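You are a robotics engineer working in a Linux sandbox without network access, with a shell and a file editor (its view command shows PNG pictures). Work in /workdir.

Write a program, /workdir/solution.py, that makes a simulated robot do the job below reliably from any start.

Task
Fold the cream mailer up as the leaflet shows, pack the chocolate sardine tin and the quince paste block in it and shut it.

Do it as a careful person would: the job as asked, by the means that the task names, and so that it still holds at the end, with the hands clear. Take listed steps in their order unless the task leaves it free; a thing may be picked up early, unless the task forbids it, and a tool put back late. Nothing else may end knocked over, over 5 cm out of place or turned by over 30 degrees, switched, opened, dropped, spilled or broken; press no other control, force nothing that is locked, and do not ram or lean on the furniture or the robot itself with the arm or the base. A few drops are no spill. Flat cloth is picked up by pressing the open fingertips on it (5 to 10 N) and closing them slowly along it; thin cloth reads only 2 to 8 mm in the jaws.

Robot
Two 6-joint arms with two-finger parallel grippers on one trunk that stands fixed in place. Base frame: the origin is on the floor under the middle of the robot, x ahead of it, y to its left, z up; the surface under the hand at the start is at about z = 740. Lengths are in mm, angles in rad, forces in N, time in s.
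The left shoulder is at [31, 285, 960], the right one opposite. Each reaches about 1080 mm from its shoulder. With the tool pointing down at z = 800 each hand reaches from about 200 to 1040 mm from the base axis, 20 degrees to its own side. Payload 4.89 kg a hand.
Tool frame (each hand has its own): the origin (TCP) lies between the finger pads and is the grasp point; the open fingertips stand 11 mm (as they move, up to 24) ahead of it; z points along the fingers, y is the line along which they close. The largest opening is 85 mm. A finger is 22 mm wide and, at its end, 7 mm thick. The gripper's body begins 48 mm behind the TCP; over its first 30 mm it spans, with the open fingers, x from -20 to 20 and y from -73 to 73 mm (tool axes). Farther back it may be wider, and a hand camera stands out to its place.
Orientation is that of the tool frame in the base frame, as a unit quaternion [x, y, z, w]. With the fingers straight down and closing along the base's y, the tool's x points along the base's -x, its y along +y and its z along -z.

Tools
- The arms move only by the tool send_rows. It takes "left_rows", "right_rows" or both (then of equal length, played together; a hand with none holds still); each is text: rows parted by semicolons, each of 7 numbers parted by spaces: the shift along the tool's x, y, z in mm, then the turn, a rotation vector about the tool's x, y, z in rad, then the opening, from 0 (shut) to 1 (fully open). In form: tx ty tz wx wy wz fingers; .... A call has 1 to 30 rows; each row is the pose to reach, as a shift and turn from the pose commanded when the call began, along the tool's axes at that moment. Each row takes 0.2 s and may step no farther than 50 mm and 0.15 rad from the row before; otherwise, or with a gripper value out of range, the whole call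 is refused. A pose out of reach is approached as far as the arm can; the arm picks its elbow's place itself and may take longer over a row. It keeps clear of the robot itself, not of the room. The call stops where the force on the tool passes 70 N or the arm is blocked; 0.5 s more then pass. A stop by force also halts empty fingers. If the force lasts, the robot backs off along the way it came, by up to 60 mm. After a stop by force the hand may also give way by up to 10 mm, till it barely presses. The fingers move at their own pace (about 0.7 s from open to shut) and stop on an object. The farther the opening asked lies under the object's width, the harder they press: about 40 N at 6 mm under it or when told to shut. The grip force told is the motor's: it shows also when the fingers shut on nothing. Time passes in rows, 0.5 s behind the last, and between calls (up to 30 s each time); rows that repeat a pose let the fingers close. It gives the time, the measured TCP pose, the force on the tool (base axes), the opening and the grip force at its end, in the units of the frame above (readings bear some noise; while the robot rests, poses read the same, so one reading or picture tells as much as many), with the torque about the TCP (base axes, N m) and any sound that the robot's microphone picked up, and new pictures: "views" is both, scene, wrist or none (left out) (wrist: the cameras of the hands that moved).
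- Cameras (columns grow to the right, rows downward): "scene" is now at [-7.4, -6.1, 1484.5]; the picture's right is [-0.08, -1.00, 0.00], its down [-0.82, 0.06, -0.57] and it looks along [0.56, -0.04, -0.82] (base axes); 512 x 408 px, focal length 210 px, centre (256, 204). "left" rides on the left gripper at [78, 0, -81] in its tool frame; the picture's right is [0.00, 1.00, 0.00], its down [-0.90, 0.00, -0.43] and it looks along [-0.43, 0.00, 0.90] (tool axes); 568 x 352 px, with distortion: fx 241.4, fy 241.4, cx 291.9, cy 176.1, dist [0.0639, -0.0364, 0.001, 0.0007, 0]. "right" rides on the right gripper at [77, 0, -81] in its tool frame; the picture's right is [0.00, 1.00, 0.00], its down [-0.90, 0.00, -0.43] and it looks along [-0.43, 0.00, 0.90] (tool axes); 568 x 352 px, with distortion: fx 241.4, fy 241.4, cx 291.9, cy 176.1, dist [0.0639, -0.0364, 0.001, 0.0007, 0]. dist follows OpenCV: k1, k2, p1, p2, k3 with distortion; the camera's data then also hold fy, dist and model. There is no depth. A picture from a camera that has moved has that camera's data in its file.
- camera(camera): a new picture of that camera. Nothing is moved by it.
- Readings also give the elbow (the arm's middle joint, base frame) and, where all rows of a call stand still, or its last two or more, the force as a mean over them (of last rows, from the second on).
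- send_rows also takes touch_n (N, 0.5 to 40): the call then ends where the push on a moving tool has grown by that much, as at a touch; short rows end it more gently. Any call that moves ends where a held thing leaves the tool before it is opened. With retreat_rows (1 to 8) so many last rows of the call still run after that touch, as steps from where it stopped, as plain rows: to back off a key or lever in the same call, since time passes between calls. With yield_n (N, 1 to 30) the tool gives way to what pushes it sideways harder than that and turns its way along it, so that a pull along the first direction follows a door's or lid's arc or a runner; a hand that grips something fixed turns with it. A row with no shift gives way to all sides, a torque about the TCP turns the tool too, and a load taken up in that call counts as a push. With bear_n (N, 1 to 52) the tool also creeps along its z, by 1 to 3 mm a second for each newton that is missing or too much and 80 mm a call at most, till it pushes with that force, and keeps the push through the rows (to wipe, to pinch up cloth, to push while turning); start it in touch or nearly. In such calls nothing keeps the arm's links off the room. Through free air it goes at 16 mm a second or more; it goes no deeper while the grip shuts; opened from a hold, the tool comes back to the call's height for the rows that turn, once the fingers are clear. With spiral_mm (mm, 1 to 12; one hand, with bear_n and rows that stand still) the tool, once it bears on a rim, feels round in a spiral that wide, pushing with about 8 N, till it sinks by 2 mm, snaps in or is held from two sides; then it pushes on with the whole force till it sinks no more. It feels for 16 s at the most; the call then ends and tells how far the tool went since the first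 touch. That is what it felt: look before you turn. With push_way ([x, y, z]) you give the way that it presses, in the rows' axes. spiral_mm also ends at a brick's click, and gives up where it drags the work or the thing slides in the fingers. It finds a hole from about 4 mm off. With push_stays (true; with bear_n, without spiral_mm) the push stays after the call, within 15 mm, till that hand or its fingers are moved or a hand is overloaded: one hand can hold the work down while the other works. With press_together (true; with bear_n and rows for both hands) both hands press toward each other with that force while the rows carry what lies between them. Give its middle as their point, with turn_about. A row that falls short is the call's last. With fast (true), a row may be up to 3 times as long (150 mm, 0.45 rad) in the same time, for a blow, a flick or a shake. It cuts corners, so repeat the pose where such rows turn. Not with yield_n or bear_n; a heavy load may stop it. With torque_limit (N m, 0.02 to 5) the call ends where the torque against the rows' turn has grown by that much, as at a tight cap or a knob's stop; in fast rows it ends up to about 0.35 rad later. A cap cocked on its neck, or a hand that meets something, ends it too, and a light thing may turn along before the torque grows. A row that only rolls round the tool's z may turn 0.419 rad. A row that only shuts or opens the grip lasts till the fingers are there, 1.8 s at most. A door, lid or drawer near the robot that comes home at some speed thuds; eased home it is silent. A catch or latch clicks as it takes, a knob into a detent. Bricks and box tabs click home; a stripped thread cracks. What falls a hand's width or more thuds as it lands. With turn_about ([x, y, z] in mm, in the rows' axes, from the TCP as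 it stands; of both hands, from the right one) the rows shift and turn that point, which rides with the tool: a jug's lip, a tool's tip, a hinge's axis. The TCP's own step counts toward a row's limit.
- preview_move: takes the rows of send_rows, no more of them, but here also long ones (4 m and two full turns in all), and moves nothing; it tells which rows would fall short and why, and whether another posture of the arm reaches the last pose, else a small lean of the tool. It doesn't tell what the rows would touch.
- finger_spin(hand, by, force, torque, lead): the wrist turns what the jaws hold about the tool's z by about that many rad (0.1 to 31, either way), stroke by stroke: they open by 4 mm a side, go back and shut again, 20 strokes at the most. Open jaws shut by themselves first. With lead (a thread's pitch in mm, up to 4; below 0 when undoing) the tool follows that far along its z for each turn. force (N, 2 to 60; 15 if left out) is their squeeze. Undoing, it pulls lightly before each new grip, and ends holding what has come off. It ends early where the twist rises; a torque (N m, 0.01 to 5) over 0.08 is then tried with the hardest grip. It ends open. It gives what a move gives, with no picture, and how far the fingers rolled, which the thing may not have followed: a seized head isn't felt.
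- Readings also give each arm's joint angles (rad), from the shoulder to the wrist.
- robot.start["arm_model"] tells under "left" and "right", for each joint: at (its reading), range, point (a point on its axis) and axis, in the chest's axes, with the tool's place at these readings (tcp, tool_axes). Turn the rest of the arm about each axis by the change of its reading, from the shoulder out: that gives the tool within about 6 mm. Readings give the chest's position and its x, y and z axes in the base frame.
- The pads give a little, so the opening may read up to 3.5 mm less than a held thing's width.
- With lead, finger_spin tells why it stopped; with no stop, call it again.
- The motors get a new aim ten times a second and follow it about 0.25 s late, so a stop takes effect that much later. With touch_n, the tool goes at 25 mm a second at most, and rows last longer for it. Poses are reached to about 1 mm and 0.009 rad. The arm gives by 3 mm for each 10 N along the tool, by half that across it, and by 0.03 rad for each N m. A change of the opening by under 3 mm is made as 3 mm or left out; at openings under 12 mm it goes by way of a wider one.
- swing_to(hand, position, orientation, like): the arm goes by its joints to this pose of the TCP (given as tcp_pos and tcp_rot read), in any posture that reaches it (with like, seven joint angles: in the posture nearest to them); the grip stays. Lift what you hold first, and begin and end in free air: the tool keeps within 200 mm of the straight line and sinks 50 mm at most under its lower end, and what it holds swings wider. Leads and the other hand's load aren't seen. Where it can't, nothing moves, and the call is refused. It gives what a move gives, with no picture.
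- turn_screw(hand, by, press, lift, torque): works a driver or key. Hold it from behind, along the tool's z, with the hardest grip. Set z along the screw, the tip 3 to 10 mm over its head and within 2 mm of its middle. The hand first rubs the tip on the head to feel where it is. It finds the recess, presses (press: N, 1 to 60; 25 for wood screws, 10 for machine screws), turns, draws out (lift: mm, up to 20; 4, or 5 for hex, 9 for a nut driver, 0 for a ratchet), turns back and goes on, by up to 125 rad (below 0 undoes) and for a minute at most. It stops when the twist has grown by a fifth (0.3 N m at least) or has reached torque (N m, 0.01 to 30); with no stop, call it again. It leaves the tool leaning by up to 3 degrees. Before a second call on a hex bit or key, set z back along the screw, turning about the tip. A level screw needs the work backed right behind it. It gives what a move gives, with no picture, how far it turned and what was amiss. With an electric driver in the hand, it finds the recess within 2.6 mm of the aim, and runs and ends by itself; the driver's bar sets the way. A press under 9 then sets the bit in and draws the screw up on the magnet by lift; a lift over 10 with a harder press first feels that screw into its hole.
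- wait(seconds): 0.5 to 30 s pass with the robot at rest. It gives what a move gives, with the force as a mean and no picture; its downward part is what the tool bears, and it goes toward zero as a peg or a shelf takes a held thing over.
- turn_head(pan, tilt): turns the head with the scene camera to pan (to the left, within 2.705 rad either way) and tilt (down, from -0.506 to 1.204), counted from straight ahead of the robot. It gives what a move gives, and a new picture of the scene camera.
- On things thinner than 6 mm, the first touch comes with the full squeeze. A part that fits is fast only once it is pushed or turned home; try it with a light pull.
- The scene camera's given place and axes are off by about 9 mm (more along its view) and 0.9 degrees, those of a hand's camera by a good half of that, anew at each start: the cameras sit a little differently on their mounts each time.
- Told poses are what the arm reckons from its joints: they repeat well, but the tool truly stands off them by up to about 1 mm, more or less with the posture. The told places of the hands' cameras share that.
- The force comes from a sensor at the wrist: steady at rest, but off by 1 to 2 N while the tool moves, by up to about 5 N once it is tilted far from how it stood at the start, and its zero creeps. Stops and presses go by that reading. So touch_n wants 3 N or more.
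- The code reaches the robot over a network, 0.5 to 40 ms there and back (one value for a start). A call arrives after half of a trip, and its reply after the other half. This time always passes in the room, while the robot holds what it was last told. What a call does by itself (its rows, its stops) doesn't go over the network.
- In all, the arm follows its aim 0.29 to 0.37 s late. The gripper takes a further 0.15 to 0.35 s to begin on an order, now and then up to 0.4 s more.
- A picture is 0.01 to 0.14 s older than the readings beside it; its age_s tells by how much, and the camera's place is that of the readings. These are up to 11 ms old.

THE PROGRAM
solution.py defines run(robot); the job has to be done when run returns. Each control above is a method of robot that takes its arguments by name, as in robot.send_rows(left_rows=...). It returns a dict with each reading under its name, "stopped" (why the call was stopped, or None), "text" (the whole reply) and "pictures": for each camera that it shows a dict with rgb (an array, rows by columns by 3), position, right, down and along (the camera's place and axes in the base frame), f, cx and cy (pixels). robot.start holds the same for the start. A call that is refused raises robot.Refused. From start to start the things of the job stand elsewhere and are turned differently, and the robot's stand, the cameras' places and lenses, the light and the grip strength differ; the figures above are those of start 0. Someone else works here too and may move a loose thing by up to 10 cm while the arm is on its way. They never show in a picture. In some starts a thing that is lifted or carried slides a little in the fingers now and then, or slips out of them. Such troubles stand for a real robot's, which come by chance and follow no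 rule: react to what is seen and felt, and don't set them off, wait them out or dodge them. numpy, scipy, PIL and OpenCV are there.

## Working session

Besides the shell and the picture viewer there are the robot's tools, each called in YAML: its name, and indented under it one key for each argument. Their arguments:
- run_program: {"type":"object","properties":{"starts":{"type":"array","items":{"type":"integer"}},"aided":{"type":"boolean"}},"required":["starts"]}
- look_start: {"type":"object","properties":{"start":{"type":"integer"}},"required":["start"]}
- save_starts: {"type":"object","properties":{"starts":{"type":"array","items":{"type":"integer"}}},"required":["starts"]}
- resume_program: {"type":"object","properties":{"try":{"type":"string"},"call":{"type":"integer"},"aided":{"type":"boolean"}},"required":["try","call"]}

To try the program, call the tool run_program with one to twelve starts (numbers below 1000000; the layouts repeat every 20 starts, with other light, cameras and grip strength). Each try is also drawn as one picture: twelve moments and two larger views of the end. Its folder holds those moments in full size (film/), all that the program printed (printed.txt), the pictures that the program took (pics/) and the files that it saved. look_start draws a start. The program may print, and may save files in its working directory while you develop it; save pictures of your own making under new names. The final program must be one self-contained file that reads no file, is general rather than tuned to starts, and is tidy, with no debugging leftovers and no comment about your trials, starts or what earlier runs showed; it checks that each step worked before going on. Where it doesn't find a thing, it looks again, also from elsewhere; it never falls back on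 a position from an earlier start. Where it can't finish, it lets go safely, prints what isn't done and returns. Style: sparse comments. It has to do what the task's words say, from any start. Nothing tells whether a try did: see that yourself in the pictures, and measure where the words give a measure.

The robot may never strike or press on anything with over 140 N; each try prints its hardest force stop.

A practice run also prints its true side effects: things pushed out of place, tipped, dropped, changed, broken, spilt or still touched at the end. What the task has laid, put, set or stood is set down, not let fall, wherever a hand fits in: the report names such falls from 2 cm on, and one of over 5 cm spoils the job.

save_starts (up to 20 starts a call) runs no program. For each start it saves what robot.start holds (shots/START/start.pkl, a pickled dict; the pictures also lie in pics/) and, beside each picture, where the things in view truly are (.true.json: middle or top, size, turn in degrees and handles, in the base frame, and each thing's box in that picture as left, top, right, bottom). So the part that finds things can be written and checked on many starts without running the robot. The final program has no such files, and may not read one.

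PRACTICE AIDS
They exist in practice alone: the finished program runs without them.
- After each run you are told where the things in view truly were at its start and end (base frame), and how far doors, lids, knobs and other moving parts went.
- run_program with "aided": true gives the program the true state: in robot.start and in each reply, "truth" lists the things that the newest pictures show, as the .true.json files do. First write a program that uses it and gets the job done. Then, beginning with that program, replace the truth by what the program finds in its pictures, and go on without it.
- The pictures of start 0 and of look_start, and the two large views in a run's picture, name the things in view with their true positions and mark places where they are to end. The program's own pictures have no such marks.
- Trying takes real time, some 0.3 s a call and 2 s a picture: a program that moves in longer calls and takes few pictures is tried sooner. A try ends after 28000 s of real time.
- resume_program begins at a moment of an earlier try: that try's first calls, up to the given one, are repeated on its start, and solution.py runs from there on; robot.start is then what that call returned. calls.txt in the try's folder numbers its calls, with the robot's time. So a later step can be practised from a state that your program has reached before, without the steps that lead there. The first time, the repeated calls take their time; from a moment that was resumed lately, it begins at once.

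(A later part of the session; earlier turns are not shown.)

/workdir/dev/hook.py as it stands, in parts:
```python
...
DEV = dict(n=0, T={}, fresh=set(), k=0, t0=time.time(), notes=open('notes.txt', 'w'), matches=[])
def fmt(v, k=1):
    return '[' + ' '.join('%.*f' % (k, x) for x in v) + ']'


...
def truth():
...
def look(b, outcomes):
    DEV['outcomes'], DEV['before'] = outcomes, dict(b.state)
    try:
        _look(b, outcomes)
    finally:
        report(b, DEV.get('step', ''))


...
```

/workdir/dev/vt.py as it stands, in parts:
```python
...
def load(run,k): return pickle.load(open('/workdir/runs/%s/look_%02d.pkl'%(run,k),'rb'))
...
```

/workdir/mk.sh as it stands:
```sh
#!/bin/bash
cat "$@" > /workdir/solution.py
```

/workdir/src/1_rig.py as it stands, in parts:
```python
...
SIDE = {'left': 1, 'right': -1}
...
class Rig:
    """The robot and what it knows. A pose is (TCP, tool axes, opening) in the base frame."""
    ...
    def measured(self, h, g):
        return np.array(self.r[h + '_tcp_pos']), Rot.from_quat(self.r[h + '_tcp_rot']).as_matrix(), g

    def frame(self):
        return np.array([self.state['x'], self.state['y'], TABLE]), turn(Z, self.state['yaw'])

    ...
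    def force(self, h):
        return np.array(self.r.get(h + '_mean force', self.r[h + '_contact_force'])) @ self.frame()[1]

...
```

```bash
cd /workdir; cat src/2_see.py
```

```text
# ---------------------------------------------------------------- the card's shape

def rect(x0, x1, y0, y1):
    return [(x0, y0), (x1, y0), (x1, y1), (x0, y1)]


def blank():
    """name: (parent, point on its crease, direction away from the crease, outline), as the card lies flat."""
    tuck = [(242.5, 77.5), (285, 77.5), (295, 74.3), (302.3, 67), (305, 57)]
    ear = [(62, 90), (126, 90), (124, 119), (109, 144.5), (62, 144.5)]
    wing = [(131, 82.5), (235, 82.5), (214, 142), (180, 142), (156, 126.3), (141.5, 111), (133.3, 95.5)]
    panels = {'base': (None, None, None, rect(-59, 59, -93, 93)),
              'front': ('base', (-59, 0), (-1, 0), rect(-128, -59, -90, 90)),
              'back': ('base', (59, 0), (1, 0), rect(59, 128, -90, 90)),
              'lid': ('back', (128, 0), (1, 0), rect(128, 242.5, -82.5, 82.5)),
              'tuck': ('lid', (242.5, 0), (1, 0), tuck + [(x, -y) for x, y in tuck[::-1]])}
    for h, s in SIDE.items():
        for name, parent, crease, outline in (
                ('front ear', 'front', 90, [(-x, y) for x, y in ear]),
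                ('back ear', 'back', 90, ear),
                ('wing', 'lid', 82.5, wing),
                ('outer', 'base', 93, rect(-60.5, 60.5, 93, 162)),
                ('top', h + ' outer', 162, rect(-56.5, 56.5, 162, 169)),
                ('inner', h + ' top', 169, [(-56.5, 169), (56.5, 169), (53.3, 236), (-53.3, 236)])):
            panels[h + ' ' + name] = (parent, (0, crease * s), (0, s), [(x, y * s) for x, y in outline])
    return panels


class Panel:
    def __init__(self, parent, hinge, away, outline, children):
        self.parent = parent
        if parent:
            self.hinge, self.axis = np.array([*hinge, 1.5]), np.array([away[1], -away[0], 0.])
        self.corners = np.c_[np.array(outline, float), np.full(len(outline), 1.5)]
        sides = np.roll(self.corners, -1, 0) - self.corners
        lengths = np.linalg.norm(sides, axis=1)
        self.out = np.cross(sides, Z) / lengths[:, None]
        self.out *= np.sign((self.corners[0] - self.corners.mean(0)) @ self.out[0])
        self.limit = (self.corners * self.out).sum(1)
        counts = np.maximum(lengths / 7, 1).astype(int)
        points = np.vstack([c + s * (np.arange(n)[:, None] + 0.5) / n for c, s, n in zip(self.corners, sides, counts)])
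        own = np.ones(len(points), bool)
        for _, point, way, _ in children:
            own &= abs((points[:, :2] - point) @ way) > 0.1
        self.points, self.normals = points[own], np.repeat(self.out, counts, 0)[own]
        self.tangents = np.cross(Z, self.normals)
        self.crease = abs((self.points[:, :2] - hinge) @ away) < 0.1 if parent else np.zeros(own.sum(), bool)


PANELS = {name: Panel(*p, [c for c in blank().values() if c[0] == name]) for name, p in blank().items()}
HINGES = list(PANELS)[1:]
PLACE = ('x', 'y', 'yaw')
RANGE = {'lid': (-70, 91), **dict.fromkeys(('front', 'back', 'left outer', 'right outer'), (0, 105))}


def placed(state):
    """Each panel's turn and shift from the flat card to the base frame."""
    frames = {'base': (turn(Z, state['yaw']), np.array([state['x'], state['y'], TABLE]))}
    for name in HINGES:
        p = PANELS[name]
        R, (P, t) = turn(p.axis, state[name]), frames[p.parent]
        frames[name] = P @ R, t + P @ (p.hinge - R @ p.hinge)
    return frames


# ---------------------------------------------------------------- seeing

class Camera:
    def __init__(self):
        self.mount, self.cream = np.zeros(6), np.array([1.03, 1, 0.92])


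def gripper_spheres(opening):
    w = opening / 2
    spheres = [(0, 0, -z, 46) for z in range(110, 330, 25)] + [(80, 0, -105, 34), (-45, 0, -105, 28)]
    for s in (1, -1):
        spheres += [(0, s * (w + 5), z, 15) for z in (14, 0, -14)] + [(0, 22 * s, -70, 30)]
        spheres += [(0, s * y, z, 23) for y, z in np.linspace((w + 12, -28), (50 + w / 4, -66), 5)]
    return np.array(spheres, float)


def sample(image, uv):
    shape = uv.shape[:-1] + image.shape[2:]
    if not uv.size:
        return np.zeros(shape)
    return cv2.remap(image, uv.astype(np.float32).reshape(-1, uv.shape[-2], 2), None, cv2.INTER_LINEAR).reshape(shape)


class View:
    """A picture, with maps of what the grippers leave free and of what has the card's colour."""

    def __init__(self, picture, reading, camera):
        self.picture, self.mount = picture, camera.mount
        self.given = np.c_[picture['right'], picture['down'], picture['along']]
        self.rgb = cv2.GaussianBlur(picture['rgb'].astype(np.float32), (0, 0), 0.7) + 1
        self.tone = self.rgb / camera.cream
        free, (eye, axes) = np.ones(self.rgb.shape[:2], np.uint8), self.pose()
        for h in HANDS:
            spheres = gripper_spheres(reading[h + '_opening'])
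            centres = reading[h + '_tcp_pos'] + Rot.from_quat(reading[h + '_tcp_rot']).apply(spheres[:, :3])
            for uv, depth, radius in zip(self.project(centres), (centres - eye) @ axes[:, 2], spheres[:, 3]):
                if depth > radius + 10 and abs(uv).max() < 2000:
                    cv2.circle(free, (round(uv[0]), round(uv[1])), int(picture['f'] * radius / depth) + 2, 0, -1)
        self.free = cv2.erode(free, np.ones((5, 5)), borderValue=0).astype(np.float32)
        # Shaded card grows warmer along one line of hue.
        r, g, b = np.moveaxis(cv2.GaussianBlur(self.tone, (0, 0), 1), 2, 0)
        red, yellow = np.log(r / g), np.log(g / b)
        on_line = np.exp(-((red - 0.5 * yellow) / (0.028 + 0.08 * abs(yellow))) ** 4)
        warm = np.clip((yellow + 0.035 - np.maximum(150 - g, 0) / 900) / 0.02, 0, 1)
        self.card = on_line * warm * np.clip(g / 20 - 1.5, 0, 1)

    def pose(self):
        return self.picture['position'] + self.given @ self.mount[:3], self.given @ cv2.Rodrigues(rad(self.mount[3:]))[0]

    def project(self, points):
        c, (eye, axes) = self.picture, self.pose()
        q = (points - eye) @ axes
        z = np.maximum(q[..., 2], 1)
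        x, y = q[..., 0] / z, q[..., 1] / z
        k = c.get('dist', [0] * 5)
        r = np.minimum(x * x + y * y, 2.2)
        s = 1 + r * (k[0] + r * (k[1] + r * k[4]))
        u = x * s + 2 * k[2] * x * y + k[3] * (r + 2 * x * x)
        v = y * s + 2 * k[3] * x * y + k[2] * (r + 2 * y * y)
        return np.stack([c['cx'] + c['f'] * u, c['cy'] + c.get('fy', c['f']) * v], -1) - 0.5

    def ground(self, uv, z):
        c, (eye, axes) = self.picture, self.pose()
        rays = np.c_[(uv - [c['cx'], c['cy']]) / c['f'], np.ones(len(uv))] @ axes.T
        return eye + rays * (z - eye[2]) / np.minimum(rays[:, 2:], -0.05)

    def covered(self, state):
        mask = np.zeros(self.free.shape, np.uint8)
        for name, (R, t) in placed(state).items():
            corners = np.clip(self.project(PANELS[name].corners @ R.T + t) * 8, -3e4, 3e4)
            cv2.fillPoly(mask, [corners.astype(np.int32)], 1, shift=3)
        return (mask > 0) & (self.free > 0)


def hand_views(readings, cameras):
    return [View(r['pictures'][h], r, cameras[h]) for r in readings for h in HANDS]


def hidden(eye, points, frames, own, margin):
    out = np.zeros(len(points), bool)
    far = np.linalg.norm(points - eye, axis=1)
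    for i, (name, (R, t)) in enumerate(frames.items()):
        start, ray = (eye - t) @ R, (points - eye) @ R
        k = (1.5 - start[2]) / np.where(ray[:, 2] == 0, 1e-9, ray[:, 2])
        inside = ((start + k[:, None] * ray) @ PANELS[name].out.T < PANELS[name].limit + 1).all(1)
        out |= inside & (k > 0) & ((k - 1) * far < margin) & (own != i)
    return out


class Outline:
    """The edges of the card that a view should show, as points that ride on their panels."""

    def __init__(self, view, state):
        self.view = view
        frames, eye = placed(state), view.pose()[0]
        parts = []
        for i, (name, (R, t)) in enumerate(frames.items()):
            p = PANELS[name]
            sight = (eye - t) @ R - p.points
            local = p.points + np.where((sight * p.normals).sum(1) > 0, 0, 1.5 * np.sign(sight[:, 2]))[:, None] * Z
            flat = p.crease & (abs(state.get(name, 0)) < 35)
            parts.append((np.full(len(local), i), local, local @ R.T + t, p.normals @ R.T, p.tangents @ R.T, p.crease, flat))
        own, local, points, out, along, crease, flat = map(np.concatenate, zip(*parts))
        uv = view.project(points)
        seen = ~flat & (sample(view.free, uv) > 0.9) & ~hidden(eye, points, frames, own, -4)
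        foot = abs(local[:, 1]) > 235
        seen &= crease | foot | ~hidden(eye, points + 4 * out, frames, own, 2.5)
        self.own, self.local, self.points, self.out, self.uv = (v[seen] for v in (own, local, points, out, uv))
        tangent = view.project(self.points + along[seen]) - self.uv
        size = np.linalg.norm(tangent, axis=1) + 1e-9
        self.normal = tangent[:, ::-1] * [1, -1] / size[:, None]
        self.normal *= np.where(((view.project(self.points + self.out) - self.uv) * self.normal).sum(1) < 0, -1, 1)[:, None]
        # Edges that fall on the same line of the picture share its weight.
        across, beside = (abs(self.uv @ v.T - (self.uv * v).sum(1)) for v in (self.normal, tangent / size[:, None]))
        crowd = np.maximum(1 - beside / (7 * size), 0) * np.clip(2.5 - across / 2, 0, 1) * (self.normal @ self.normal.T) ** 2
        self.weight = np.minimum(size / 0.6, 1.5) * np.where(crease[seen], 0.5, 1) / np.maximum(crowd.sum(1), 1)

    def shifts(self, state):
        R, t = map(np.array, zip(*placed(state).values()))
        points = np.einsum('nij,nj->ni', R[self.own], self.local) + t[self.own]
        return ((self.view.project(points) - self.uv) * self.normal).sum(1)

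    def contrast(self, reach):
        """The picture's edge strength at each pixel across the outline."""
        line = self.uv[:, None] + self.normal[:, None] * np.arange(-reach - 3, reach + 2)[:, None]
        aside = (self.normal[:, ::-1] * [2, -2])[:, None]
        colour = sum(sample(self.view.rgb, line + k * aside) for k in (-1, 0, 1)) / 3
        change = (colour[:, 4:] - colour[:, 2:-2]) / (colour[:, 4:] + colour[:, 2:-2] + 40)
        grey = change.mean(2)
        strength = np.sqrt(grey ** 2 + 3 * ((change - grey[..., None]) ** 2).sum(2))
        return strength * np.clip((colour[:, :-4, 0] - 50) / 40, 0, 1)

    def peaks(self, reach):
        contrast = self.contrast(reach + 1)
        a, b, c = contrast[:, :-2], contrast[:, 1:-1], contrast[:, 2:]
        top = (b > a) & (b >= c)
        place = np.arange(-reach, reach + 1) - 0.3 + top * 0.5 * (c - a) / np.maximum(2 * b - a - c, 1e-6)
        return place, top * b ** 2 / (b ** 2 + 0.03 ** 2)


def fit(views, state, free, reaches):
    """Moves the free values, each (holder, key, spread), till the outlines lie on edges. Gives the share that do."""
    def values():
        return np.array([holder[key] for holder, key, _ in free], float)

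    prior, stiff = values(), 1 / np.array([spread for _, _, spread in free]) ** 2
    for reach in reaches:
        outlines = [Outline(view, state) for view in views]
        place, strength = map(np.vstack, zip(*(o.peaks(reach) for o in outlines)))
        weight = np.concatenate([o.weight for o in outlines])
        slope = []
        for holder, key, _ in free:
            holder[key] += 0.05
            slope.append(np.concatenate([o.shifts(state) for o in outlines]) / 0.05)
            holder[key] -= 0.05
        slope, step = np.array(slope), np.zeros(len(free))
        for width in np.geomspace(reach * 0.7, max(reach * 0.25, 0.7), 8):
            near = strength * np.exp(-0.5 * ((place - (step @ slope)[:, None]) / width) ** 2)
            near *= (weight / (near.sum(1) + 0.25))[:, None]
            pull = slope @ (near * place).sum(1) + stiff * (prior - values())
            step = np.linalg.solve((slope * near.sum(1)) @ slope.T + np.diag(stiff), pull)
        for (holder, key, _), change in zip(free, step):
            holder[key] += change
    return near.sum() / (weight.sum() + 3)


def adjust(views, state, reaches, loose=()):
    return fit(views, state, [(state, k, 10) for k in PLACE] + [(state, k, 3) for k in loose], reaches)


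def score(views, state):
    total = 0
    for view in views:
        o = Outline(view, state)
        edge = (o.contrast(2) * [0.4, 0.85, 1, 0.85, 0.4]).max(1) ** 2
        total += o.weight @ (edge / (edge + 0.045 ** 2) - 0.35) + (view.card[view.covered(state)] - 0.45).sum() / 25
    return total


def search(views, state, reach=120, swing=32, step=12):
    """The card's best place near the given one; its creases stay as they are."""
    shifts = np.mgrid[-reach:reach + 1:step, -reach:reach + 1:step, 0:1].reshape(3, -1).T
    yaws = state['yaw'] + np.arange(-swing, swing + 1, 4)
    total = np.zeros((len(yaws), len(shifts)))
    for view in views:
        light = cv2.GaussianBlur(np.log(view.rgb[..., 0] + 25) + 0.3 * view.card, (0, 0), 1.5)
        for i, yaw in enumerate(yaws):
            o = Outline(view, {**state, 'yaw': yaw})
            inner, outer = (view.project(shifts[:, None] + (o.points + d * o.out)[::3]) for d in (-9, 9))
            drop = np.clip(sample(light, inner) - sample(light, outer), -0.5, 0.5)
            total[i] += (drop * sample(view.free, inner) * sample(view.free, outer)).sum(1)
    places = [dict(state)]
    for _ in range(3):
        i, j = np.unravel_index(total.argmax(), total.shape)
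        places.append({**state, 'x': state['x'] + shifts[j, 0], 'y': state['y'] + shifts[j, 1], 'yaw': yaws[i]})
        total[np.ix_(abs(yaws - yaws[i]) < 9, np.linalg.norm(shifts - shifts[j], axis=1) < 20)] = -np.inf
    for place in places:
        adjust(views, place, (9, 5, 3))
    return max(places, key=lambda place: score(views, place))


def locate(views, guess, loose, reach):
    """The card's place and the angles of the loose creases, from a guess at them: (score, match, state)."""
    state = search(views, guess, reach)
    for span, step in ((36, 4), (9, 3)):
        for name in loose:
            angles = np.unique(np.clip(state[name] + np.arange(-span, span + 1, step), *RANGE.get(name, (-90, 120))))
            state[name] = max(angles, key=lambda a: score(views, {**state, name: a}) - 0.1 * abs(a - state[name]))
        match = adjust(views, state, (6, 4, 3), loose)
    return score(views, state), match, state


def calibrate(readings, cameras, state):
    """The flat card shows how the hands' cameras sit on their mounts, and how they render its colour."""
    free = [(state, k, 20) for k in PLACE]
    free += [(cameras[h].mount, i, spread) for h in HANDS for i, spread in enumerate((5, 5, 10, 0.6, 0.6, 0.6))]
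    for reaches in ((14, 8, 4), (3, 3, 3)):
        views = hand_views(readings, cameras)
        match = fit(views, state, free, reaches)
    for i, h in enumerate(HANDS):
        colour = np.vstack([view.rgb[view.covered(state)] for view in views[i::2]])
        cameras[h].cream = np.median(colour / colour[:, 1:2], 0)
    return match


def redness(tone):
    return np.log(tone + 6) @ [1, -2, 1] * (tone[..., 0] > 50)


def blueness(tone):
    return np.log(tone + 15) @ [-0.5, -0.5, 1]


def table_edge(views, state):
    """The table's near edge, where its green begins: a point on it and its turn."""
    x, y = np.mgrid[-330:-50:2, -330:331:6]
    lines = []
    for yaw in np.arange(-12, 12.1, 0.5):
        points = np.dstack([state['x'] + x - y * np.tan(rad(yaw)), state['y'] + y, np.full(x.shape, TABLE)])
        rise = 0
        for view in views:
            uv = view.project(points)
            green, valid = np.log(sample(view.tone, uv) + 10) @ [-1, 1, 0], sample(view.free * (1 - view.card), uv)
            rise = rise + (np.clip(green[3:] - green[:-3], -0.08, 0.08) * valid[3:] * valid[:-3]).mean(1)
        rise = np.convolve(rise, [1, 1, 1], 'same')
        lines.append((rise.max(), state['x'] + x[rise.argmax(), 0] + 3, yaw))
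    _, x, yaw = max(lines)
    return np.array([x, state['y'], TABLE]), yaw


def clutter(views, edge):
    """Points of the table that other things stand on."""
    x, y = np.mgrid[15:560:4, -480:480:4]
    points = edge + np.dstack([x, y, np.full(x.shape, 8)])
    votes = seen = 0
    for view in views:
        uv = view.project(points)
        coloured = (view.tone[..., 0] > 1.3 * view.tone[..., 1] + 3) | (blueness(view.tone) > 0.25)
        votes, seen = votes + sample(coloured * view.free, uv), seen + sample(view.free, uv)
    return points[cv2.morphologyEx((votes > 0.4 * seen + 0.1).astype(np.uint8), cv2.MORPH_OPEN, np.ones((2, 2))) > 0]


AROUND = np.array([(np.cos(a), np.sin(a)) for a in rad(np.arange(5, 360, 10))])


class Item:
    """A flat block, 21 mm thick. Its place is x, y, the height of its foot and the bearing of its long side."""

    def __init__(self, name, length, width, corner, colour, levels):
        self.name, self.length, self.width, self.colour, self.levels = name, length, width, colour, levels
        ring = np.sign(AROUND) * [length / 2 - corner, width / 2 - corner] + corner * AROUND
        self.shape = np.vstack([np.c_[ring, np.full(len(ring), z)] for z in (2, 19)])

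    def body(self, place):
        return self.shape @ turn(Z, place[3]).T + place[:3]

    def patches(self, view):
        colour = self.colour(view.tone)
        for level in self.levels:
            mask = cv2.morphologyEx((colour > level).astype(np.uint8), cv2.MORPH_CLOSE, np.ones((5, 5)))
            for contour in cv2.findContours(mask, cv2.RETR_EXTERNAL, cv2.CHAIN_APPROX_NONE)[0]:
                if len(contour) > 40:
                    yield contour[:, 0].astype(float)

    def find(self, view, z):
        """The place of the patch that has the item's colour and outline, its foot near this height; else None."""
        found = []
        for pixels in self.patches(view):
            (x, y), size, yaw = cv2.minAreaRect(view.ground(pixels, z + 15)[:, :2].astype(np.float32))
            far = np.linalg.norm(view.pose()[0] - [x, y, z])
            if far < 620 and 0.6 < max(size) / self.length < 1.6 and 0.6 < min(size) / self.width < 2:
                extent, scale = (pixels @ AROUND.T).max(0) + 0.7, view.picture['f'] / far

                def misfit(place):
                    return np.r_[((view.project(self.body(place)) @ AROUND.T).max(0) - extent) / scale, 0.6 * (place[2] - z)]

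                best = least_squares(misfit, [x, y, z, yaw + 90 * (size[0] < size[1])], loss='soft_l1')
                found.append((abs(best.fun[:-1]).mean() + abs(best.x[2] - z) / 12, best.x))
        error, place = min(found, key=lambda f: f[0], default=(np.inf, None))
        return place if error < 4 else None


QUINCE = Item('quince paste block', 85, 55, 2, redness, (0.48, 0.39, 0.32, 0.26, 0.21, 0.17, 0.13))
TIN = Item('chocolate sardine tin', 106, 58, 12, blueness, (0.32, 0.24, 0.18, 0.13, 0.09))
```

```bash
cd /workdir; cat nt.sh; ./nt.sh 051_start107 96 127; echo; grep -n "roll_over" runs/051_start112/notes.txt | cut -c1-260; ls runs | tail -12; ls runs/051_start107
```

```text
#!/bin/bash
# nt.sh run first last : compact notes
awk -v a=$2 -v b=$3 '{n=substr($1,2)+0; if(n>=a&&n<=b)print}' runs/$1/notes.txt | sed -E 's/\.[0-9]([] ])/\1/g; s/ t0//' | sed -E "${4:-s/zzz//}"
#96 277s unpinch:644 R[-58 -55 110] w34 F[-1 -0 -1] M[0 1 -0] back=92 lid=-11 lo=12 ro=12
#97 279s look:570 L[-9 139 300] w85 F[-0 1 -1] R[-10 -140 300] w85 F[-1 -1 -0] M[0 1 -0] back=92 lid=-11 lo=12 ro=12
#98 286s pinch:636 L[30 219 190] w0 F[-1 -1 0] R[-63 -25 35] w3 F[-0 0 0] M[-0 -0 -0] 
#99 288s take_front:658 R[-58 -24 35] w3 F[-3 -2 10] M[-0 0 -0] front=91
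#100 292s roll_over:927 L[0 221 13] w0 F[-1 1 0] M[-0 0 -0] front=91
#101 296s roll_over:929 L[0 116 113] w62 F[-1 2 0] M[0 0 -0] front=91 lo=90 lt=7 li=6
#102 300s roll_over:935 L[0 64 29] w63 F[-1 1 1] M[0 0 -0] front=91 lo=88 lt=71 li=56
#103 302s roll_over:936 L[0 91 20] w24 F[-1 2 1] M[0 0 -0] front=91 lo=90 lt=57 li=116
#104 304s roll_over:938 L[0 93 18] w17 F[-1 1 1] M[0 0 -0] front=91 lo=90 lt=60 li=120
#105 305s roll_over:938 L[0 94 18] w18 F[-2 3 5] M[0 0 -0] front=91 lo=90 lt=60 li=119
#106 306s roll_over:938 L[1 95 18] w21 F[-3 3 7] M[0 0 -0] front=91 lo=90 lt=61 li=119
#107 307s roll_over:938 L[1 95 17] w24 F[-3 4 11] M[0 0 -0] front=91 lo=90 lt=62 li=118
#108 308s roll_over:938 L[1 96 18] w27 F[-4 0 11] M[0 0 -0] front=91 lo=90 lt=63 li=117
#109 310s roll_over:941 L[0 97 19] w44 F[-1 -0 -2] M[0 0 -0] front=91 lo=90 lt=59 li=112
#110 311s roll_over:942 L[0 98 103] w44 F[-1 1 -2] M[0 1 -0] front=91 lfe=89 lo=52 lt=36 li=68
#111 313s unpinch:643 R[-59 -25 36] w34 F[-1 -0 -1] M[-0 0 -0] lfe=89 lo=51 lt=36 li=67
#112 314s unpinch:644 R[-59 -55 110] w34 F[-1 0 -2] M[-0 0 -0] lfe=89 lo=51 lt=36 li=67
#113 318s look:570 L[-9 140 300] w85 F[-1 1 -1] R[-10 -140 300] w85 F[-1 -0 -1] M[-0 0 -0] lfe=89 lo=51 lt=36 li=67
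#114 329s pinch:636 L[30 220 190] w0 F[-1 -0 -0] R[-64 -25 35] w3 F[-0 0 0] M[-0 0 -0] lfe=89
#115 330s take_front:658 R[-58 -24 35] w3 F[-3 -1 12] M[0 0 0] front=91 lfe=89
#116 334s roll_over:934 L[0 118 60] w62 F[-2 1 1] M[0 0 0] front=91 lfe=89
#117 337s roll_over:935 L[1 65 31] w63 F[-0 3 0] M[0 0 0] front=91 lo=87 lt=42 li=82
#118 339s roll_over:936 L[0 91 20] w24 F[-0 0 -0] M[1 0 -0] front=91 lo=90 lt=56 li=117
#119 342s roll_over:938 L[0 93 19] w16 F[-1 0 2] M[1 0 -0] front=91 lo=90 lt=59 li=120
#120 343s roll_over:938 L[0 93 19] w18 F[-1 1 4] M[1 0 -0] front=91 lo=90 lt=60 li=120
#121 344s roll_over:938 L[1 94 19] w21 F[-3 2 7] M[1 0 -0] front=91 lo=90 lt=61 li=119
#122 345s roll_over:938 L[1 96 19] w24 F[-3 1 10] M[1 0 -0] front=91 lo=90 lt=62 li=118
#123 346s roll_over:938 L[1 96 19] w26 F[-5 -1 12] M[1 0 -0] front=91 lo=90 lt=63 li=117
#124 347s roll_over:941 L[0 98 19] w44 F[-1 -0 -2] M[1 0 -0] front=91 lo=90 lt=59 li=113
#125 348s roll_over:942 L[0 98 103] w44 F[-0 0 -3] M[1 1 0] front=91 lfe=89
#126 350s unpinch:643 R[-58 -25 36] w34 F[-1 0 -1] M[0 0 -0] lfe=89
#127 351s unpinch:644 R[-59 -54 110] w34 F[-1 -0 -1] M[0 0 -0] lfe=89

110:#103 295s roll_over:927 L[0.3 222.2 13.2] w0 F[0 2 1] M[0.5 0.5 0.2] t0 front=91
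111:#104 299s roll_over:929 L[0.2 117.4 112.8] w62 F[0 2 1] M[0.7 0.5 0.2] t0 front=91 lo=90 lt=7 li=6
112:#105 302s roll_over:935 L[1.0 64.8 31.1] w63 F[-1 0 2] M[0.7 0.5 0.2] t0 front=91 lo=90 lt=99 li=25
113:#106 305s roll_over:936 L[0.5 87.3 21.8] w33 F[-0 -1 -1] M[1.3 -0.1 -0.1] t0 front=91 lo=89 lt=80 li=84 | stopped in row 6 (left hand): the held thing left the tool; the commanded pose is now the 
114:#107 307s roll_over:936 L[0.2 91.7 19.5] w24 F[-1 1 5] R[-57.7 -25.2 34.6] w3 F[0 -0 8] M[0.5 -0.7 -0.5] t0 front=91 lo=90 lt=69 li=110 | stopped in row 4 (left hand): the held thing left the tool; the commanded pose is now the 
115:#108 308s roll_over:936 L[0.1 91.7 19.6] w24 F[-0 1 -1] R[-57.9 -25.0 34.6] w3 F[-0 -3 8] M[0.5 -0.5 -0.6] t0 front=91 lo=90 lt=69 li=110
116:#109 309s roll_over:938 L[-0.2 92.6 18.3] w16 F[-0 -1 1] M[0.7 -0.1 -0.5] t0 front=91 lo=90 lt=64 li=116
117:#110 310s roll_over:938 L[0.5 93.2 18.9] w18 F[-0 2 7] M[1.1 -0.5 -0.6] t0 front=91 lo=90 lt=68 li=112
118:#111 312s roll_over:938 L[-0.3 94.4 17.9] w21 F[0 3 7] M[1.1 -0.3 -0.5] t0 front=91 lo=90 lt=75 li=105
119:#112 313s roll_over:938 L[0.2 95.4 18.2] w24 F[-4 -0 8] M[1.1 -0.5 -0.6] t0 front=91 lo=90 lt=77 li=103
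120:#113 314s roll_over:938 L[0.2 96.2 18.6] w26 F[-3 1 14] M[1.1 -0.5 -0.6] t0 front=91 lo=90 lt=79 li=101
121:#114 315s roll_over:941 L[-0.3 97.5 19.6] w44 F[-0 -0 -1] M[0.5 -0.3 -0.5] t0 front=91 lo=90 lt=79 li=100 | heard: click, click
122:#115 316s roll_over:942 L[-0.5 98.7 102.3] w44 F[-1 -0 -1] M[0.3 -0.3 -0.3] t0 front=91 lo=90 lt=79 li=100
123:#116 318s roll_over:944 L[-0.5 86.8 78.3] w0 F[0 0 0] M[0.3 -0.3 -0.1] t0 front=91 lo=90 lt=79 li=100
124:#117 320s roll_over:945 L[-0.5 86.4 71.2] w0 F[-5 -0 20] M[0.3 -0.3 -0.3] t0 front=91 lo=90 lt=91 li=90
125:#118 321s roll_over:946 L[-0.4 87.3 114.8] w0 F[0 1 -0] M[0.3 -0.3 -0.1] t0 front=91 lo=90 lt=90 li=90
134:#126 343s roll_over:927 R[-0.5 -221.6 13.2] w0 F[-1 1 -0] M[1.7 0.6 -0.4] t0 
135:#127 347s roll_over:929 R[-0.7 -117.5 112.5] w62 F[-0 -0 -0] M[1.9 0.7 -0.3] t1 ro=90 rt=6 ri=6
136:#128 350s roll_over:935 R[-0.8 -65.2 31.7] w62 F[-0 1 2] M[1.9 0.6 -0.3] t0 ro=90 rt=99 ri=26
137:#129 354s roll_over:936 R[-0.4 -91.4 19.3] w25 F[-0 1 2] M[1.9 0.4 -0.0] t0 ro=90 rt=72 ri=101 | stopped in row 10 (right hand): the held thing left the tool; the commanded pose is now th
138:#130 356s roll_over:936 L[-3.5 98.0 68.7] w0 F[-1 2 33] R[-0.4 -91.8 19.6] w23 F[-1 -2 0] M[1.9 0.4 -0.0] t0 ro=90 rt=70 ri=105
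139:#131 358s roll_over:938 R[0.0 -92.2 20.2] w16 F[-0 -0 4] M[1.9 0.4 -0.0] t0 ro=90 rt=66 ri=114
140:#132 359s roll_over:938 R[0.2 -92.7 21.3] w17 F[-0 -1 9] M[2.4 0.5 0.2] t1 ro=90 rt=69 ri=111
141:#133 360s roll_over:938 R[0.3 -93.9 20.1] w20 F[1 -2 10] M[2.7 0.5 0.2] t1 ro=90 rt=78 ri=103
142:#134 362s roll_over:938 R[0.3 -94.8 20.3] w23 F[0 -4 11] M[2.7 0.5 0.2] t0 ro=90 rt=80 ri=100 | heard: click, click
143:#135 363s roll_over:941 R[0.0 -97.2 20.3] w41 F[-0 -0 0] M[2.7 0.5 0.2] t0 ro=90 rt=80 ri=99
144:#136 364s roll_over:942 R[-0.5 -97.1 102.1] w41 F[0 -0 -0] M[2.6 0.4 0.2] t0 ro=90 rt=80 ri=99
145:#137 366s roll_over:944 R[-0.1 -87.2 78.7] w0 F[-1 0 -0] M[2.6 0.4 0.2] t0 ro=90 rt=80 ri=99
146:#138 368s roll_over:945 R[0.3 -86.4 71.8] w0 F[-2 -1 15] M[2.6 0.4 0.2] t0 ro=90 rt=81 ri=98
147:#139 369s roll_over:946 R[-0.2 -86.8 115.1] w0 F[-1 0 0] M[2.6 0.4 0.2] t0 ro=90 rt=81 ri=98
044_start11
044_start12
045_start11
045_start13
046_start13
047_start13
048_start13
048_start6
051_start107
051_start112
051_start115
051_start26
calls.txt
film
film.png
look_01.pkl
look_02.pkl
look_03.pkl
look_04.pkl
look_05.pkl
look_06.pkl
look_07.pkl
look_08.pkl
look_09.pkl
look_10.pkl
look_11.pkl
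look_12.pkl
notes.txt
pics
printed.txt
solution.py
```

```bash
cd /workdir; cat > dev/pl.py <<'E'
import pickle,sys,glob
import numpy as np
sys.path.insert(0,'/workdir')
def short(k): return ''.join(w[0] for w in k.split()) if ' ' in k and 'wing' not in k else k.replace('left ', 'l').replace('right ', 'r')
for run in sys.argv[1].split(','):
    for i in sys.argv[2:]:
        try: d=pickle.load(open('/workdir/runs/%s/look_%02d.pkl'%(run,int(i)),'rb'))
        except Exception as e: print(run,i,e); continue
        T=d['truth']
        print(run,i,'#%d'%d['n'],d['tag'][:18],' '.join('%s=%.1f'%(short(k),v) for k,v in T.items() if abs(v)>1.5))
E
python3 dev/pl.py 051_start107,051_start112,051_start115,051_start26,048_start13,048_start6 6 7 8; cat runs/051_start107/printed.txt | head -30; grep -h "roll_over:93[5]" runs/051*/notes.txt runs/048*/notes.txt | cut -c1-200; cat dev/vt.py
```

```text
051_start107 6 #81 fold-left-ears front=81.7 back=72.8 lid=-36.5 lfe=92.5 lbe=89.4 rfe=88.4 rbe=91.4 x=458.0 y=182.0
051_start107 7 #97 set-walls-upright front=81.7 back=91.5 lid=-11.4 lfe=91.7 lbe=88.7 lo=11.9 rfe=87.7 rbe=90.8 ro=12.0 x=458.0 y=183.0
051_start107 8 #113 roll-left-wall front=81.7 back=89.9 lid=-12.2 lfe=89.3 lbe=89.4 lo=51.4 lt=35.6 li=67.3 rfe=87.7 rbe=90.8 ro=11.9 x=457.0 y=184.0
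051_start112 6 #84 fold-left-ears front=81.4 back=70.8 lid=-36.9 lfe=92.0 lbe=87.0 rfe=88.4 rbe=90.7 x=383.0 y=231.0 yaw=-2.6
051_start112 7 #100 set-walls-upright front=81.4 back=91.8 lid=-10.4 lfe=91.3 lbe=87.0 lo=11.8 rfe=87.8 rbe=90.1 ro=12.3 x=383.0 y=232.0 yaw=-2.0
051_start112 8 #121 roll-left-wall front=90.6 back=90.4 lid=-11.4 lfe=89.5 lbe=89.5 lo=89.6 lt=89.9 li=89.5 rfe=87.8 rbe=90.1 ro=11.6 x=381.7 y=231.1 yaw=-2.8
051_start115 6 #81 fold-left-ears front=81.2 back=73.2 lid=-36.9 lfe=92.3 lbe=88.2 rfe=88.7 rbe=91.5 x=439.0 y=289.7
051_start115 7 #97 set-walls-upright front=81.2 back=91.5 lid=-11.3 lfe=91.5 lbe=87.6 lo=12.2 rfe=88.1 rbe=90.8 ro=12.4 x=439.0 y=290.0
051_start115 8 #114 roll-left-wall front=90.6 back=90.1 lid=-12.2 lfe=89.5 lbe=89.5 lo=89.6 lt=90.5 li=88.9 rfe=88.1 rbe=90.8 ro=11.7 x=438.8 y=290.0
051_start26 6 #82 fold-left-ears front=81.2 back=72.4 lid=-36.8 lfe=91.9 lbe=87.5 rfe=89.2 rbe=91.6 x=387.7 y=223.3
051_start26 7 #98 set-walls-upright front=81.2 back=91.5 lid=-11.6 lfe=91.2 lbe=87.0 lo=11.9 rfe=88.6 rbe=91.0 ro=12.2 x=387.0 y=224.0
051_start26 8 #114 roll-left-wall front=90.7 back=90.2 lid=-12.8 lfe=89.5 lbe=89.5 lo=89.6 lt=90.5 li=88.9 rfe=88.5 rbe=91.0 ro=12.0 x=386.7 y=224.0
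048_start13 6 #85 fold-left-ears front=81.5 back=74.0 lid=-37.2 lfe=94.2 lbe=88.9 rfe=88.7 rbe=90.4 x=338.0 y=104.0
048_start13 7 #101 set-walls-upright front=81.5 back=91.8 lid=-10.5 lfe=93.4 lbe=88.2 lo=11.8 rfe=88.0 rbe=89.7 ro=12.1 x=339.0 y=104.0
048_start13 8 #118 roll-left-wall front=90.5 back=90.7 lid=-11.5 lfe=89.5 lbe=89.5 lo=89.6 lt=93.1 li=86.3 rfe=88.0 rbe=89.7 ro=11.7 x=338.3 y=104.0
048_start6 6 #81 fold-left-ears front=81.9 back=72.8 lid=-36.5 lfe=93.2 lbe=88.7 rfe=89.9 rbe=90.2 x=388.3 y=221.0
048_start6 7 #97 set-walls-upright front=81.9 back=91.7 lid=-11.7 lfe=92.4 lbe=88.0 lo=12.3 rfe=89.2 rbe=89.6 ro=12.3 x=387.0 y=222.0
048_start6 8 #113 roll-left-wall front=90.7 back=90.5 lid=-12.6 lfe=89.5 lbe=89.5 lo=89.6 lt=90.5 li=88.9 rfe=89.2 rbe=89.6 ro=12.1 x=386.8 y=222.0
L1 #3 11s survey [558 163 10] edge 383/0.0 m[0.76]  err[-0.6 0.3 -0.1]
L9 #128 354s roll-left-wall m[0.72]  err[-0.4 -0.1 0.5]
L10 #144 394s roll-left-wall m[0.72]  err[-0.8 -0.5 0.0]
L11 #159 432s roll-left-wall m[0.72] lt=42 li=65 err[-0.2 -0.1 0.3]lt+7 li-5
L12 #174 471s roll-left-wall m[0.72] lt=36 li=71 err[-0.1 0.1 0.4]
#174 failed: it did not work in five goes
Not done: roll the left wall over; roll the right wall over; pack the quince paste block; pack the chocolate sardine tin; fold the right wing; fold the left wing; fold the tuck; shut the lid. (it did not work in five goes)
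real 1032
#102 300s roll_over:935 L[0.0 64.9 29.9] w63 F[-1 1 1] M[0.6 0.6 -0.2] t0 front=91 lo=88 lt=71 li=56
#117 337s roll_over:935 L[1.0 65.6 31.3] w63 F[-0 3 0] M[0.2 0.7 0.0] t0 front=91 lo=87 lt=42 li=82
#132 375s roll_over:935 L[0.6 65.8 31.4] w63 F[-0 2 -1] M[0.5 0.7 -0.4] t0 front=91 lo=86 li=86
#148 414s roll_over:935 L[0.1 65.5 29.2] w63 F[-0 2 -0] M[0.4 0.9 -0.0] t0 front=91 lo=87 lt=41 li=82
#163 452s roll_over:935 L[0.2 65.4 29.8] w63 F[-0 3 1] M[0.2 1.1 -0.2] t0 front=91 lo=87 li=82
#105 302s roll_over:935 L[1.0 64.8 31.1] w63 F[-1 0 2] M[0.7 0.5 0.2] t0 front=91 lo=90 lt=99 li=25
#128 350s roll_over:935 R[-0.8 -65.2 31.7] w62 F[-0 1 2] M[1.9 0.6 -0.3] t0 ro=90 rt=99 ri=26
#102 291s roll_over:935 L[0.5 65.3 32.0] w62 F[-1 -1 2] M[1.5 0.1 -0.4] t0 front=91 lo=90 lt=99 li=26
#121 333s roll_over:935 R[-0.9 -64.8 31.6] w63 F[0 1 2] M[1.5 0.7 -0.4] t0 ro=90 rt=99 ri=26
#103 298s roll_over:935 L[0.2 65.0 31.6] w63 F[-0 0 2] M[0.2 -0.4 -0.4] t0 front=91 lo=90 lt=99 li=25
#121 341s roll_over:935 R[-0.7 -65.4 31.5] w62 F[0 1 2] M[0.8 -0.4 -0.1] t0 ro=90 rt=99 ri=26
import sys, glob, pickle, time, numpy as np, cv2
from PIL import Image
for f in sorted(glob.glob('/workdir/src/*.py')): exec(compile(open(f).read(),f,'exec'))
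def fmt(v, k=1): return '[' + ' '.join('%.*f' % (k, x) for x in v) + ']'
NAMES={'front':'front wall','back':'back wall','lid':'lid','tuck':'tuck flap'}
for h in HANDS: NAMES.update({h+' front ear':h+' front ear',h+' back ear':h+' back ear',h+' wing':h+' lid wing',h+' outer':h+' outer wall',h+' top':h+' wall top',h+' inner':h+' inner wall'})
def looks(run): return [pickle.load(open(f,'rb')) for f in sorted(glob.glob('/workdir/runs/%s/look_*.pkl'%run))]
def truth(d):
    s={k:d['T'].get('cream mailer '+v,{}).get('now',0) for k,v in NAMES.items()}; s.update(x=d['o'][0],y=d['o'][1],yaw=d['yaw']); return s
def draw(v,state,k=2):
    im=cv2.resize(np.clip(v.rgb*(0.5+0.5*v.free[...,None]),0,255).astype(np.uint8),None,fx=k,fy=k,interpolation=cv2.INTER_CUBIC); o=Outline(v,state)
    for p,r in zip(o.uv,o.contrast(1).max(1)): cv2.circle(im,tuple(np.round((p+.5)*k-.5).astype(int).tolist()),1,(0,0,255) if r>.04 else (255,0,0),-1)
    return im
def sheet(ims,n,f='/tmp/m.png'):
    ims=list(ims)
    while len(ims)%n: ims.append(ims[0]*0)
    Image.fromarray(np.vstack([np.hstack(ims[i:i+n]) for i in range(0,len(ims),n)])).save(f)
def calibrated(run):
    L=looks(run); cams={h:Camera() for h in HANDS}; calibrate([d['r'] for d in L[1:4]],cams,truth(L[3]))
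    return L,cams
def views(d,mount): return [View(p,d['r'],mount[h]) for h,p in d['r']['pictures'].items() if h in HANDS]
def short(k): return ''.join(w[0] for w in k.split()) if ' ' in k else k
def diff(s,T,lim=3): return fmt([s[k]-T[k] for k in ('x','y','yaw')])+' '+' '.join('%s%+.0f'%(short(k),s[k]-T[k]) for k in HINGES if abs(s[k]-T[k])>lim)
import json
def load(run,k): return pickle.load(open('/workdir/runs/%s/look_%02d.pkl'%(run,k),'rb'))
def cams_of(d):
    c={h:Camera() for h in d['mounts']}
    for h,(m,cr) in d['mounts'].items(): c[h].mount,c[h].cream=m,cr
    return c
```

```bash
cd /workdir
cat > dev/fine.py <<'E'

_move = Rig.move


def move(b, step=45, rest=0, views='none', touch=None, **paths):
    if sys._getframe(2).f_code.co_name == 'roll_over' and len(paths) == 1:
        (h, poses), = paths.items()
        for i, p in enumerate(poses):
            _move(b, step, rest if i == len(poses) - 1 else 0, views, touch, **{h: p})
            T = truth()
            R = b.frame()[1].T @ b.measured(h, 0)[1]
            w = b.r[h + '_opening']
            tip = b.tip(h) - SIDE[h] * (w - 1.7) / 2 * R[:, 1] * np.sign(R[1, 1])
            print('#%d y%.0f z%.1f l%.0f w%.0f g%.0f F%s %.0f/%.0f/%.0f%s' % (DEV['n'], abs(tip[1]), tip[2], -SIDE[h] * np.degrees(np.arcsin(R[1, 2])), w, b.r[h + '_grip_force'], fmt(b.force(h)[1:], 0), T[h + ' outer'], T[h + ' top'], T[h + ' inner'], ' click' * ('click' in b.r['text'])))
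        return False
    return _move(b, step, rest, views, touch, **paths)


Rig.move = move
E
echo "RESUME = ('/workdir/runs/051_start107/look_07.pkl', 6, 7)" > dev/res.py
cat > dev/once.py <<'E'

def carry_out(b, act, done, outcomes):
    act()
    look(b, outcomes)
E
./mk.sh src/*.py dev/res.py dev/hook.py dev/fine.py dev/once.py; head -3 runs/051_start107/calls.txt; sed -n 96,99p runs/051_start107/calls.txt | cut -c1-150
```

```text
1 4.1 s send_rows
2 7.6 s send_rows
3 11.1 s send_rows
96 277.0 s send_rows
97 279.3 s send_rows
98 286.4 s send_rows
99 288.1 s send_rows
```

resume_program:
  try: "051_start107"
  call: 97
  aided: true

```text
start 107: the program ran to its end; ended at 348 s after 53 calls; force stops 0; side effects: none; picture: runs/052_start107/film.png
truly, at the start (base frame, mm): cream mailer middle [559.0, 163.0, 741.0], turned -80.0 degrees; chocolate sardine tin middle [675.0, -230.0, 758.0], turned -169.0 degrees; cream mailer inside top [563.0, 164.0, 743.0], turned -80.0 degrees; quince paste block middle [651.0, -139.0, 758.0], turned -162.0 degrees; cream mailer left lid wing middle [724.0, 301.0, 741.0], turned to 0.0 degrees (shut 90.0, open 0.0); cream mailer left back ear middle [630.0, 293.0, 741.0], turned to 0.0 degrees (shut 90.0, open 0.0); cream mailer lid middle [742.0, 194.0, 741.0], turned to -0.0 degrees (shut 90.0, open 0.0); cream mailer back wall middle [651.0, 179.0, 741.0], turned to -0.0 degrees (shut 90.0, open 0.0); cream mailer left outer wall middle [537.0, 289.0, 741.0], turned to -0.0 degrees (shut 90.0, open 0.0); cream mailer left wall top middle [531.0, 327.0, 741.0], turned to 0.0 degrees (shut 90.0, open 0.0); cream mailer left inner wall middle [525.0, 364.0, 741.0], turned to 0.0 degrees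 (shut 90.0, open 0.0); order board middle [663.0, -184.0, 744.0], turned -165.0 degrees; cream mailer tuck flap middle [829.0, 209.0, 741.0], turned to -0.0 degrees (shut 90.0, open 0.0); leaflet middle [965.0, 226.0, 873.0], turned -91.0 degrees; cream mailer right inner wall middle [593.0, -37.0, 741.0], turned to 0.0 degrees (shut 90.0, open 0.0); cream mailer right lid wing middle [760.0, 88.0, 741.0], turned to 0.0 degrees (shut 90.0, open 0.0)
truly, at the end (base frame, mm): cream mailer middle [457.0, 184.0, 741.0], turned -90.0 degrees; chocolate sardine tin middle [675.0, -230.0, 758.0], turned -169.0 degrees; cream mailer inside top [461.0, 184.0, 743.0], turned -90.0 degrees; quince paste block middle [651.0, -139.0, 758.0], turned -162.0 degrees; cream mailer tuck flap middle [546.0, 184.0, 953.0], turned to -0.0 degrees (shut 90.0, open 0.0); cream mailer right lid wing middle [528.0, 76.0, 867.0], turned to -0.0 degrees (shut 90.0, open 0.0); cream mailer left lid wing middle [527.0, 292.0, 867.0], turned to 1.3 degrees (shut 90.0, open 0.0); cream mailer lid middle [528.0, 184.0, 867.0], turned to -12.2 degrees (shut 90.0, open 0.0); cream mailer left wall top middle [457.0, 274.0, 810.0], turned to 90.9 degrees (shut 90.0, open 0.0); cream mailer left outer wall middle [457.0, 277.0, 776.0], turned to 89.6 degrees (shut 90.0, open 0.0); cream mailer left inner wall middle [457.0, 270.0, 776.0], turned to 88.5 degrees (shut 90.0, open 0.0); cream mailer right front ear middle [425.0, 93.0, 774.0], turned to 87.7 degrees (shut 90.0, open 0.0); cream mailer left front ear middle [425.0, 274.0, 774.0], turned to 89.5 degrees (shut 90.0, open 0.0); cream mailer right back ear middle [490.0, 94.0, 775.0], turned to 90.7 degrees (shut 90.0, open 0.0); cream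 mailer left back ear middle [489.0, 274.0, 775.0], turned to 89.5 degrees (shut 90.0, open 0.0); cream mailer right inner wall middle [458.0, -17.0, 765.0], turned to 1.1 degrees (shut 90.0, open 0.0)
truly, parts that move: cream mailer left lid wing turns from 90 (shut) to 0 (open) degrees: 0 at the start, 0 to 9.2 on the way, 1.3 at the end; cream mailer left back ear turns from 90 (shut) to 0 (open) degrees: 0 at the start, -72.2 to 153.8 on the way, 89.5 at the end; cream mailer lid turns from 90 (shut) to 0 (open) degrees: -0 at the start, -69.1 to 42.3 on the way, -12.2 at the end; cream mailer back wall turns from 90 (shut) to 0 (open) degrees: -0 at the start, -0 to 159.4 on the way, 90.2 at the end; cream mailer left outer wall turns from 90 (shut) to 0 (open) degrees: -0 at the start, -0 to 90.4 on the way, 89.6 at the end; cream mailer left wall top turns from 90 (shut) to 0 (open) degrees: 0 at the start, 0 to 99.2 on the way, 90.9 at the end; cream mailer left inner wall turns from 90 (shut) to 0 (open) degrees: 0 at the start, 0 to 107.6 on the way, 88.5 at the end; cream mailer tuck flap turns from 90 (shut) to 0 (open) degrees: -0 at the start, -0 to -0 on the way, -0 at the end
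#100 y255 z100.0 l30 w0 g21 F[-0 0] 12/1/1
#101 y250 z13.8 l34 w0 g21 F[1 -0] 12/1/1
#102 y235 z13.2 l36 w0 g22 F[1 -1] 12/1/1
#103 y222 z12.7 l40 w0 g21 F[1 0] 16/2/1
#104 y216 z18.1 l40 w0 g21 F[1 0] 19/3/2
#105 y214 z29.0 l40 w0 g22 F[1 -0] 22/3/3
#106 y210 z45.4 l40 w0 g21 F[1 0] 27/5/4
#107 y201 z63.4 l40 w0 g21 F[1 -1] 33/7/6
#108 y190 z79.4 l40 w0 g21 F[2 -0] 40/7/6
#109 y177 z93.0 l40 w0 g22 F[1 0] 48/7/6
#110 y161 z105.8 l40 w0 g22 F[1 -0] 57/7/6
#111 y151 z110.1 l37 w10 g0 F[1 0] 62/7/6
#112 y139 z115.6 l34 w21 g0 F[2 -1] 68/6/6
#113 y127 z119.2 l31 w30 g0 F[1 -0] 74/6/6
#114 y114 z122.6 l28 w42 g0 F[1 -0] 80/6/6
#115 y102 z124.5 l25 w52 g0 F[1 -0] 86/6/5
#116 y88 z124.0 l22 w63 g0 F[1 -0] 90/7/6
#117 y85 z122.0 l21 w63 g0 F[1 -0] 90/9/8
#118 y76 z120.5 l20 w63 g0 F[3 -0] 90/14/12
#119 y68 z117.0 l19 w63 g0 F[3 -0] 90/21/13
#120 y59 z111.6 l19 w63 g0 F[2 -1] 90/30/14
#121 y53 z105.1 l18 w63 g0 F[2 1] 90/39/14
#122 y47 z97.6 l17 w63 g0 F[2 0] 90/49/14
#123 y42 z89.3 l16 w63 g0 F[2 0] 90/60/13
#124 y40 z81.1 l16 w63 g0 F[1 1] 90/68/13
#125 y38 z72.9 l15 w63 g1 F[2 0] 90/77/12
#126 y36 z62.6 l13 w63 g0 F[1 1] 90/87/12
#127 y35 z53.0 l10 w63 g0 F[1 1] 90/96/11
#128 y34 z43.5 l6 w63 g1 F[0 2] 90/99/17
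#129 y33 z33.5 l3 w63 g0 F[0 1] 90/99/24
#130 y40 z20.9 l-4 w58 g3 F[2 1] 90/99/36
#132 y55 z17.6 l-12 w50 g1 F[-0 -1] 90/99/49
#133 y60 z17.2 l-12 w45 g1 F[-0 -2] 90/99/53
#134 y65 z17.4 l-12 w39 g1 F[-0 -1] 90/99/58
#135 y69 z17.3 l-12 w36 g1 F[-1 -1] 90/99/61
#136 y71 z17.9 l-11 w34 g6 F[-3 1] 90/94/68
#137 y74 z18.4 l-11 w30 g7 F[-4 3] 90/86/80
#138 y76 z19.3 l-11 w28 g9 F[-5 4] 90/79/90
#139 y86 z20.2 l-11 w16 g26 F[-1 9] 90/72/108
#140 y86 z19.4 l-13 w18 g27 F[3 11] 90/80/101 click
#141 y79 z16.2 l-15 w35 g0 F[1 -1] 90/80/100
#142 y80 z94.6 l-15 w35 g0 F[1 -2] 90/80/100
#143 y88 z100.3 l0 w0 g22 F[1 -1] 90/80/100
#144 y88 z100.0 l0 w0 g22 F[1 -1] 90/80/100
#145 y88 z78.1 l0 w0 g22 F[1 -0] 90/80/100
#146 y88 z70.8 l0 w0 g22 F[0 16] 90/91/89
#147 y88 z115.0 l0 w0 g22 F[-0 -1] 90/91/88
L1 #150 348s roll-left-wall m[0.71]  err[-0.8 -0.1 0.5]
real 724
```

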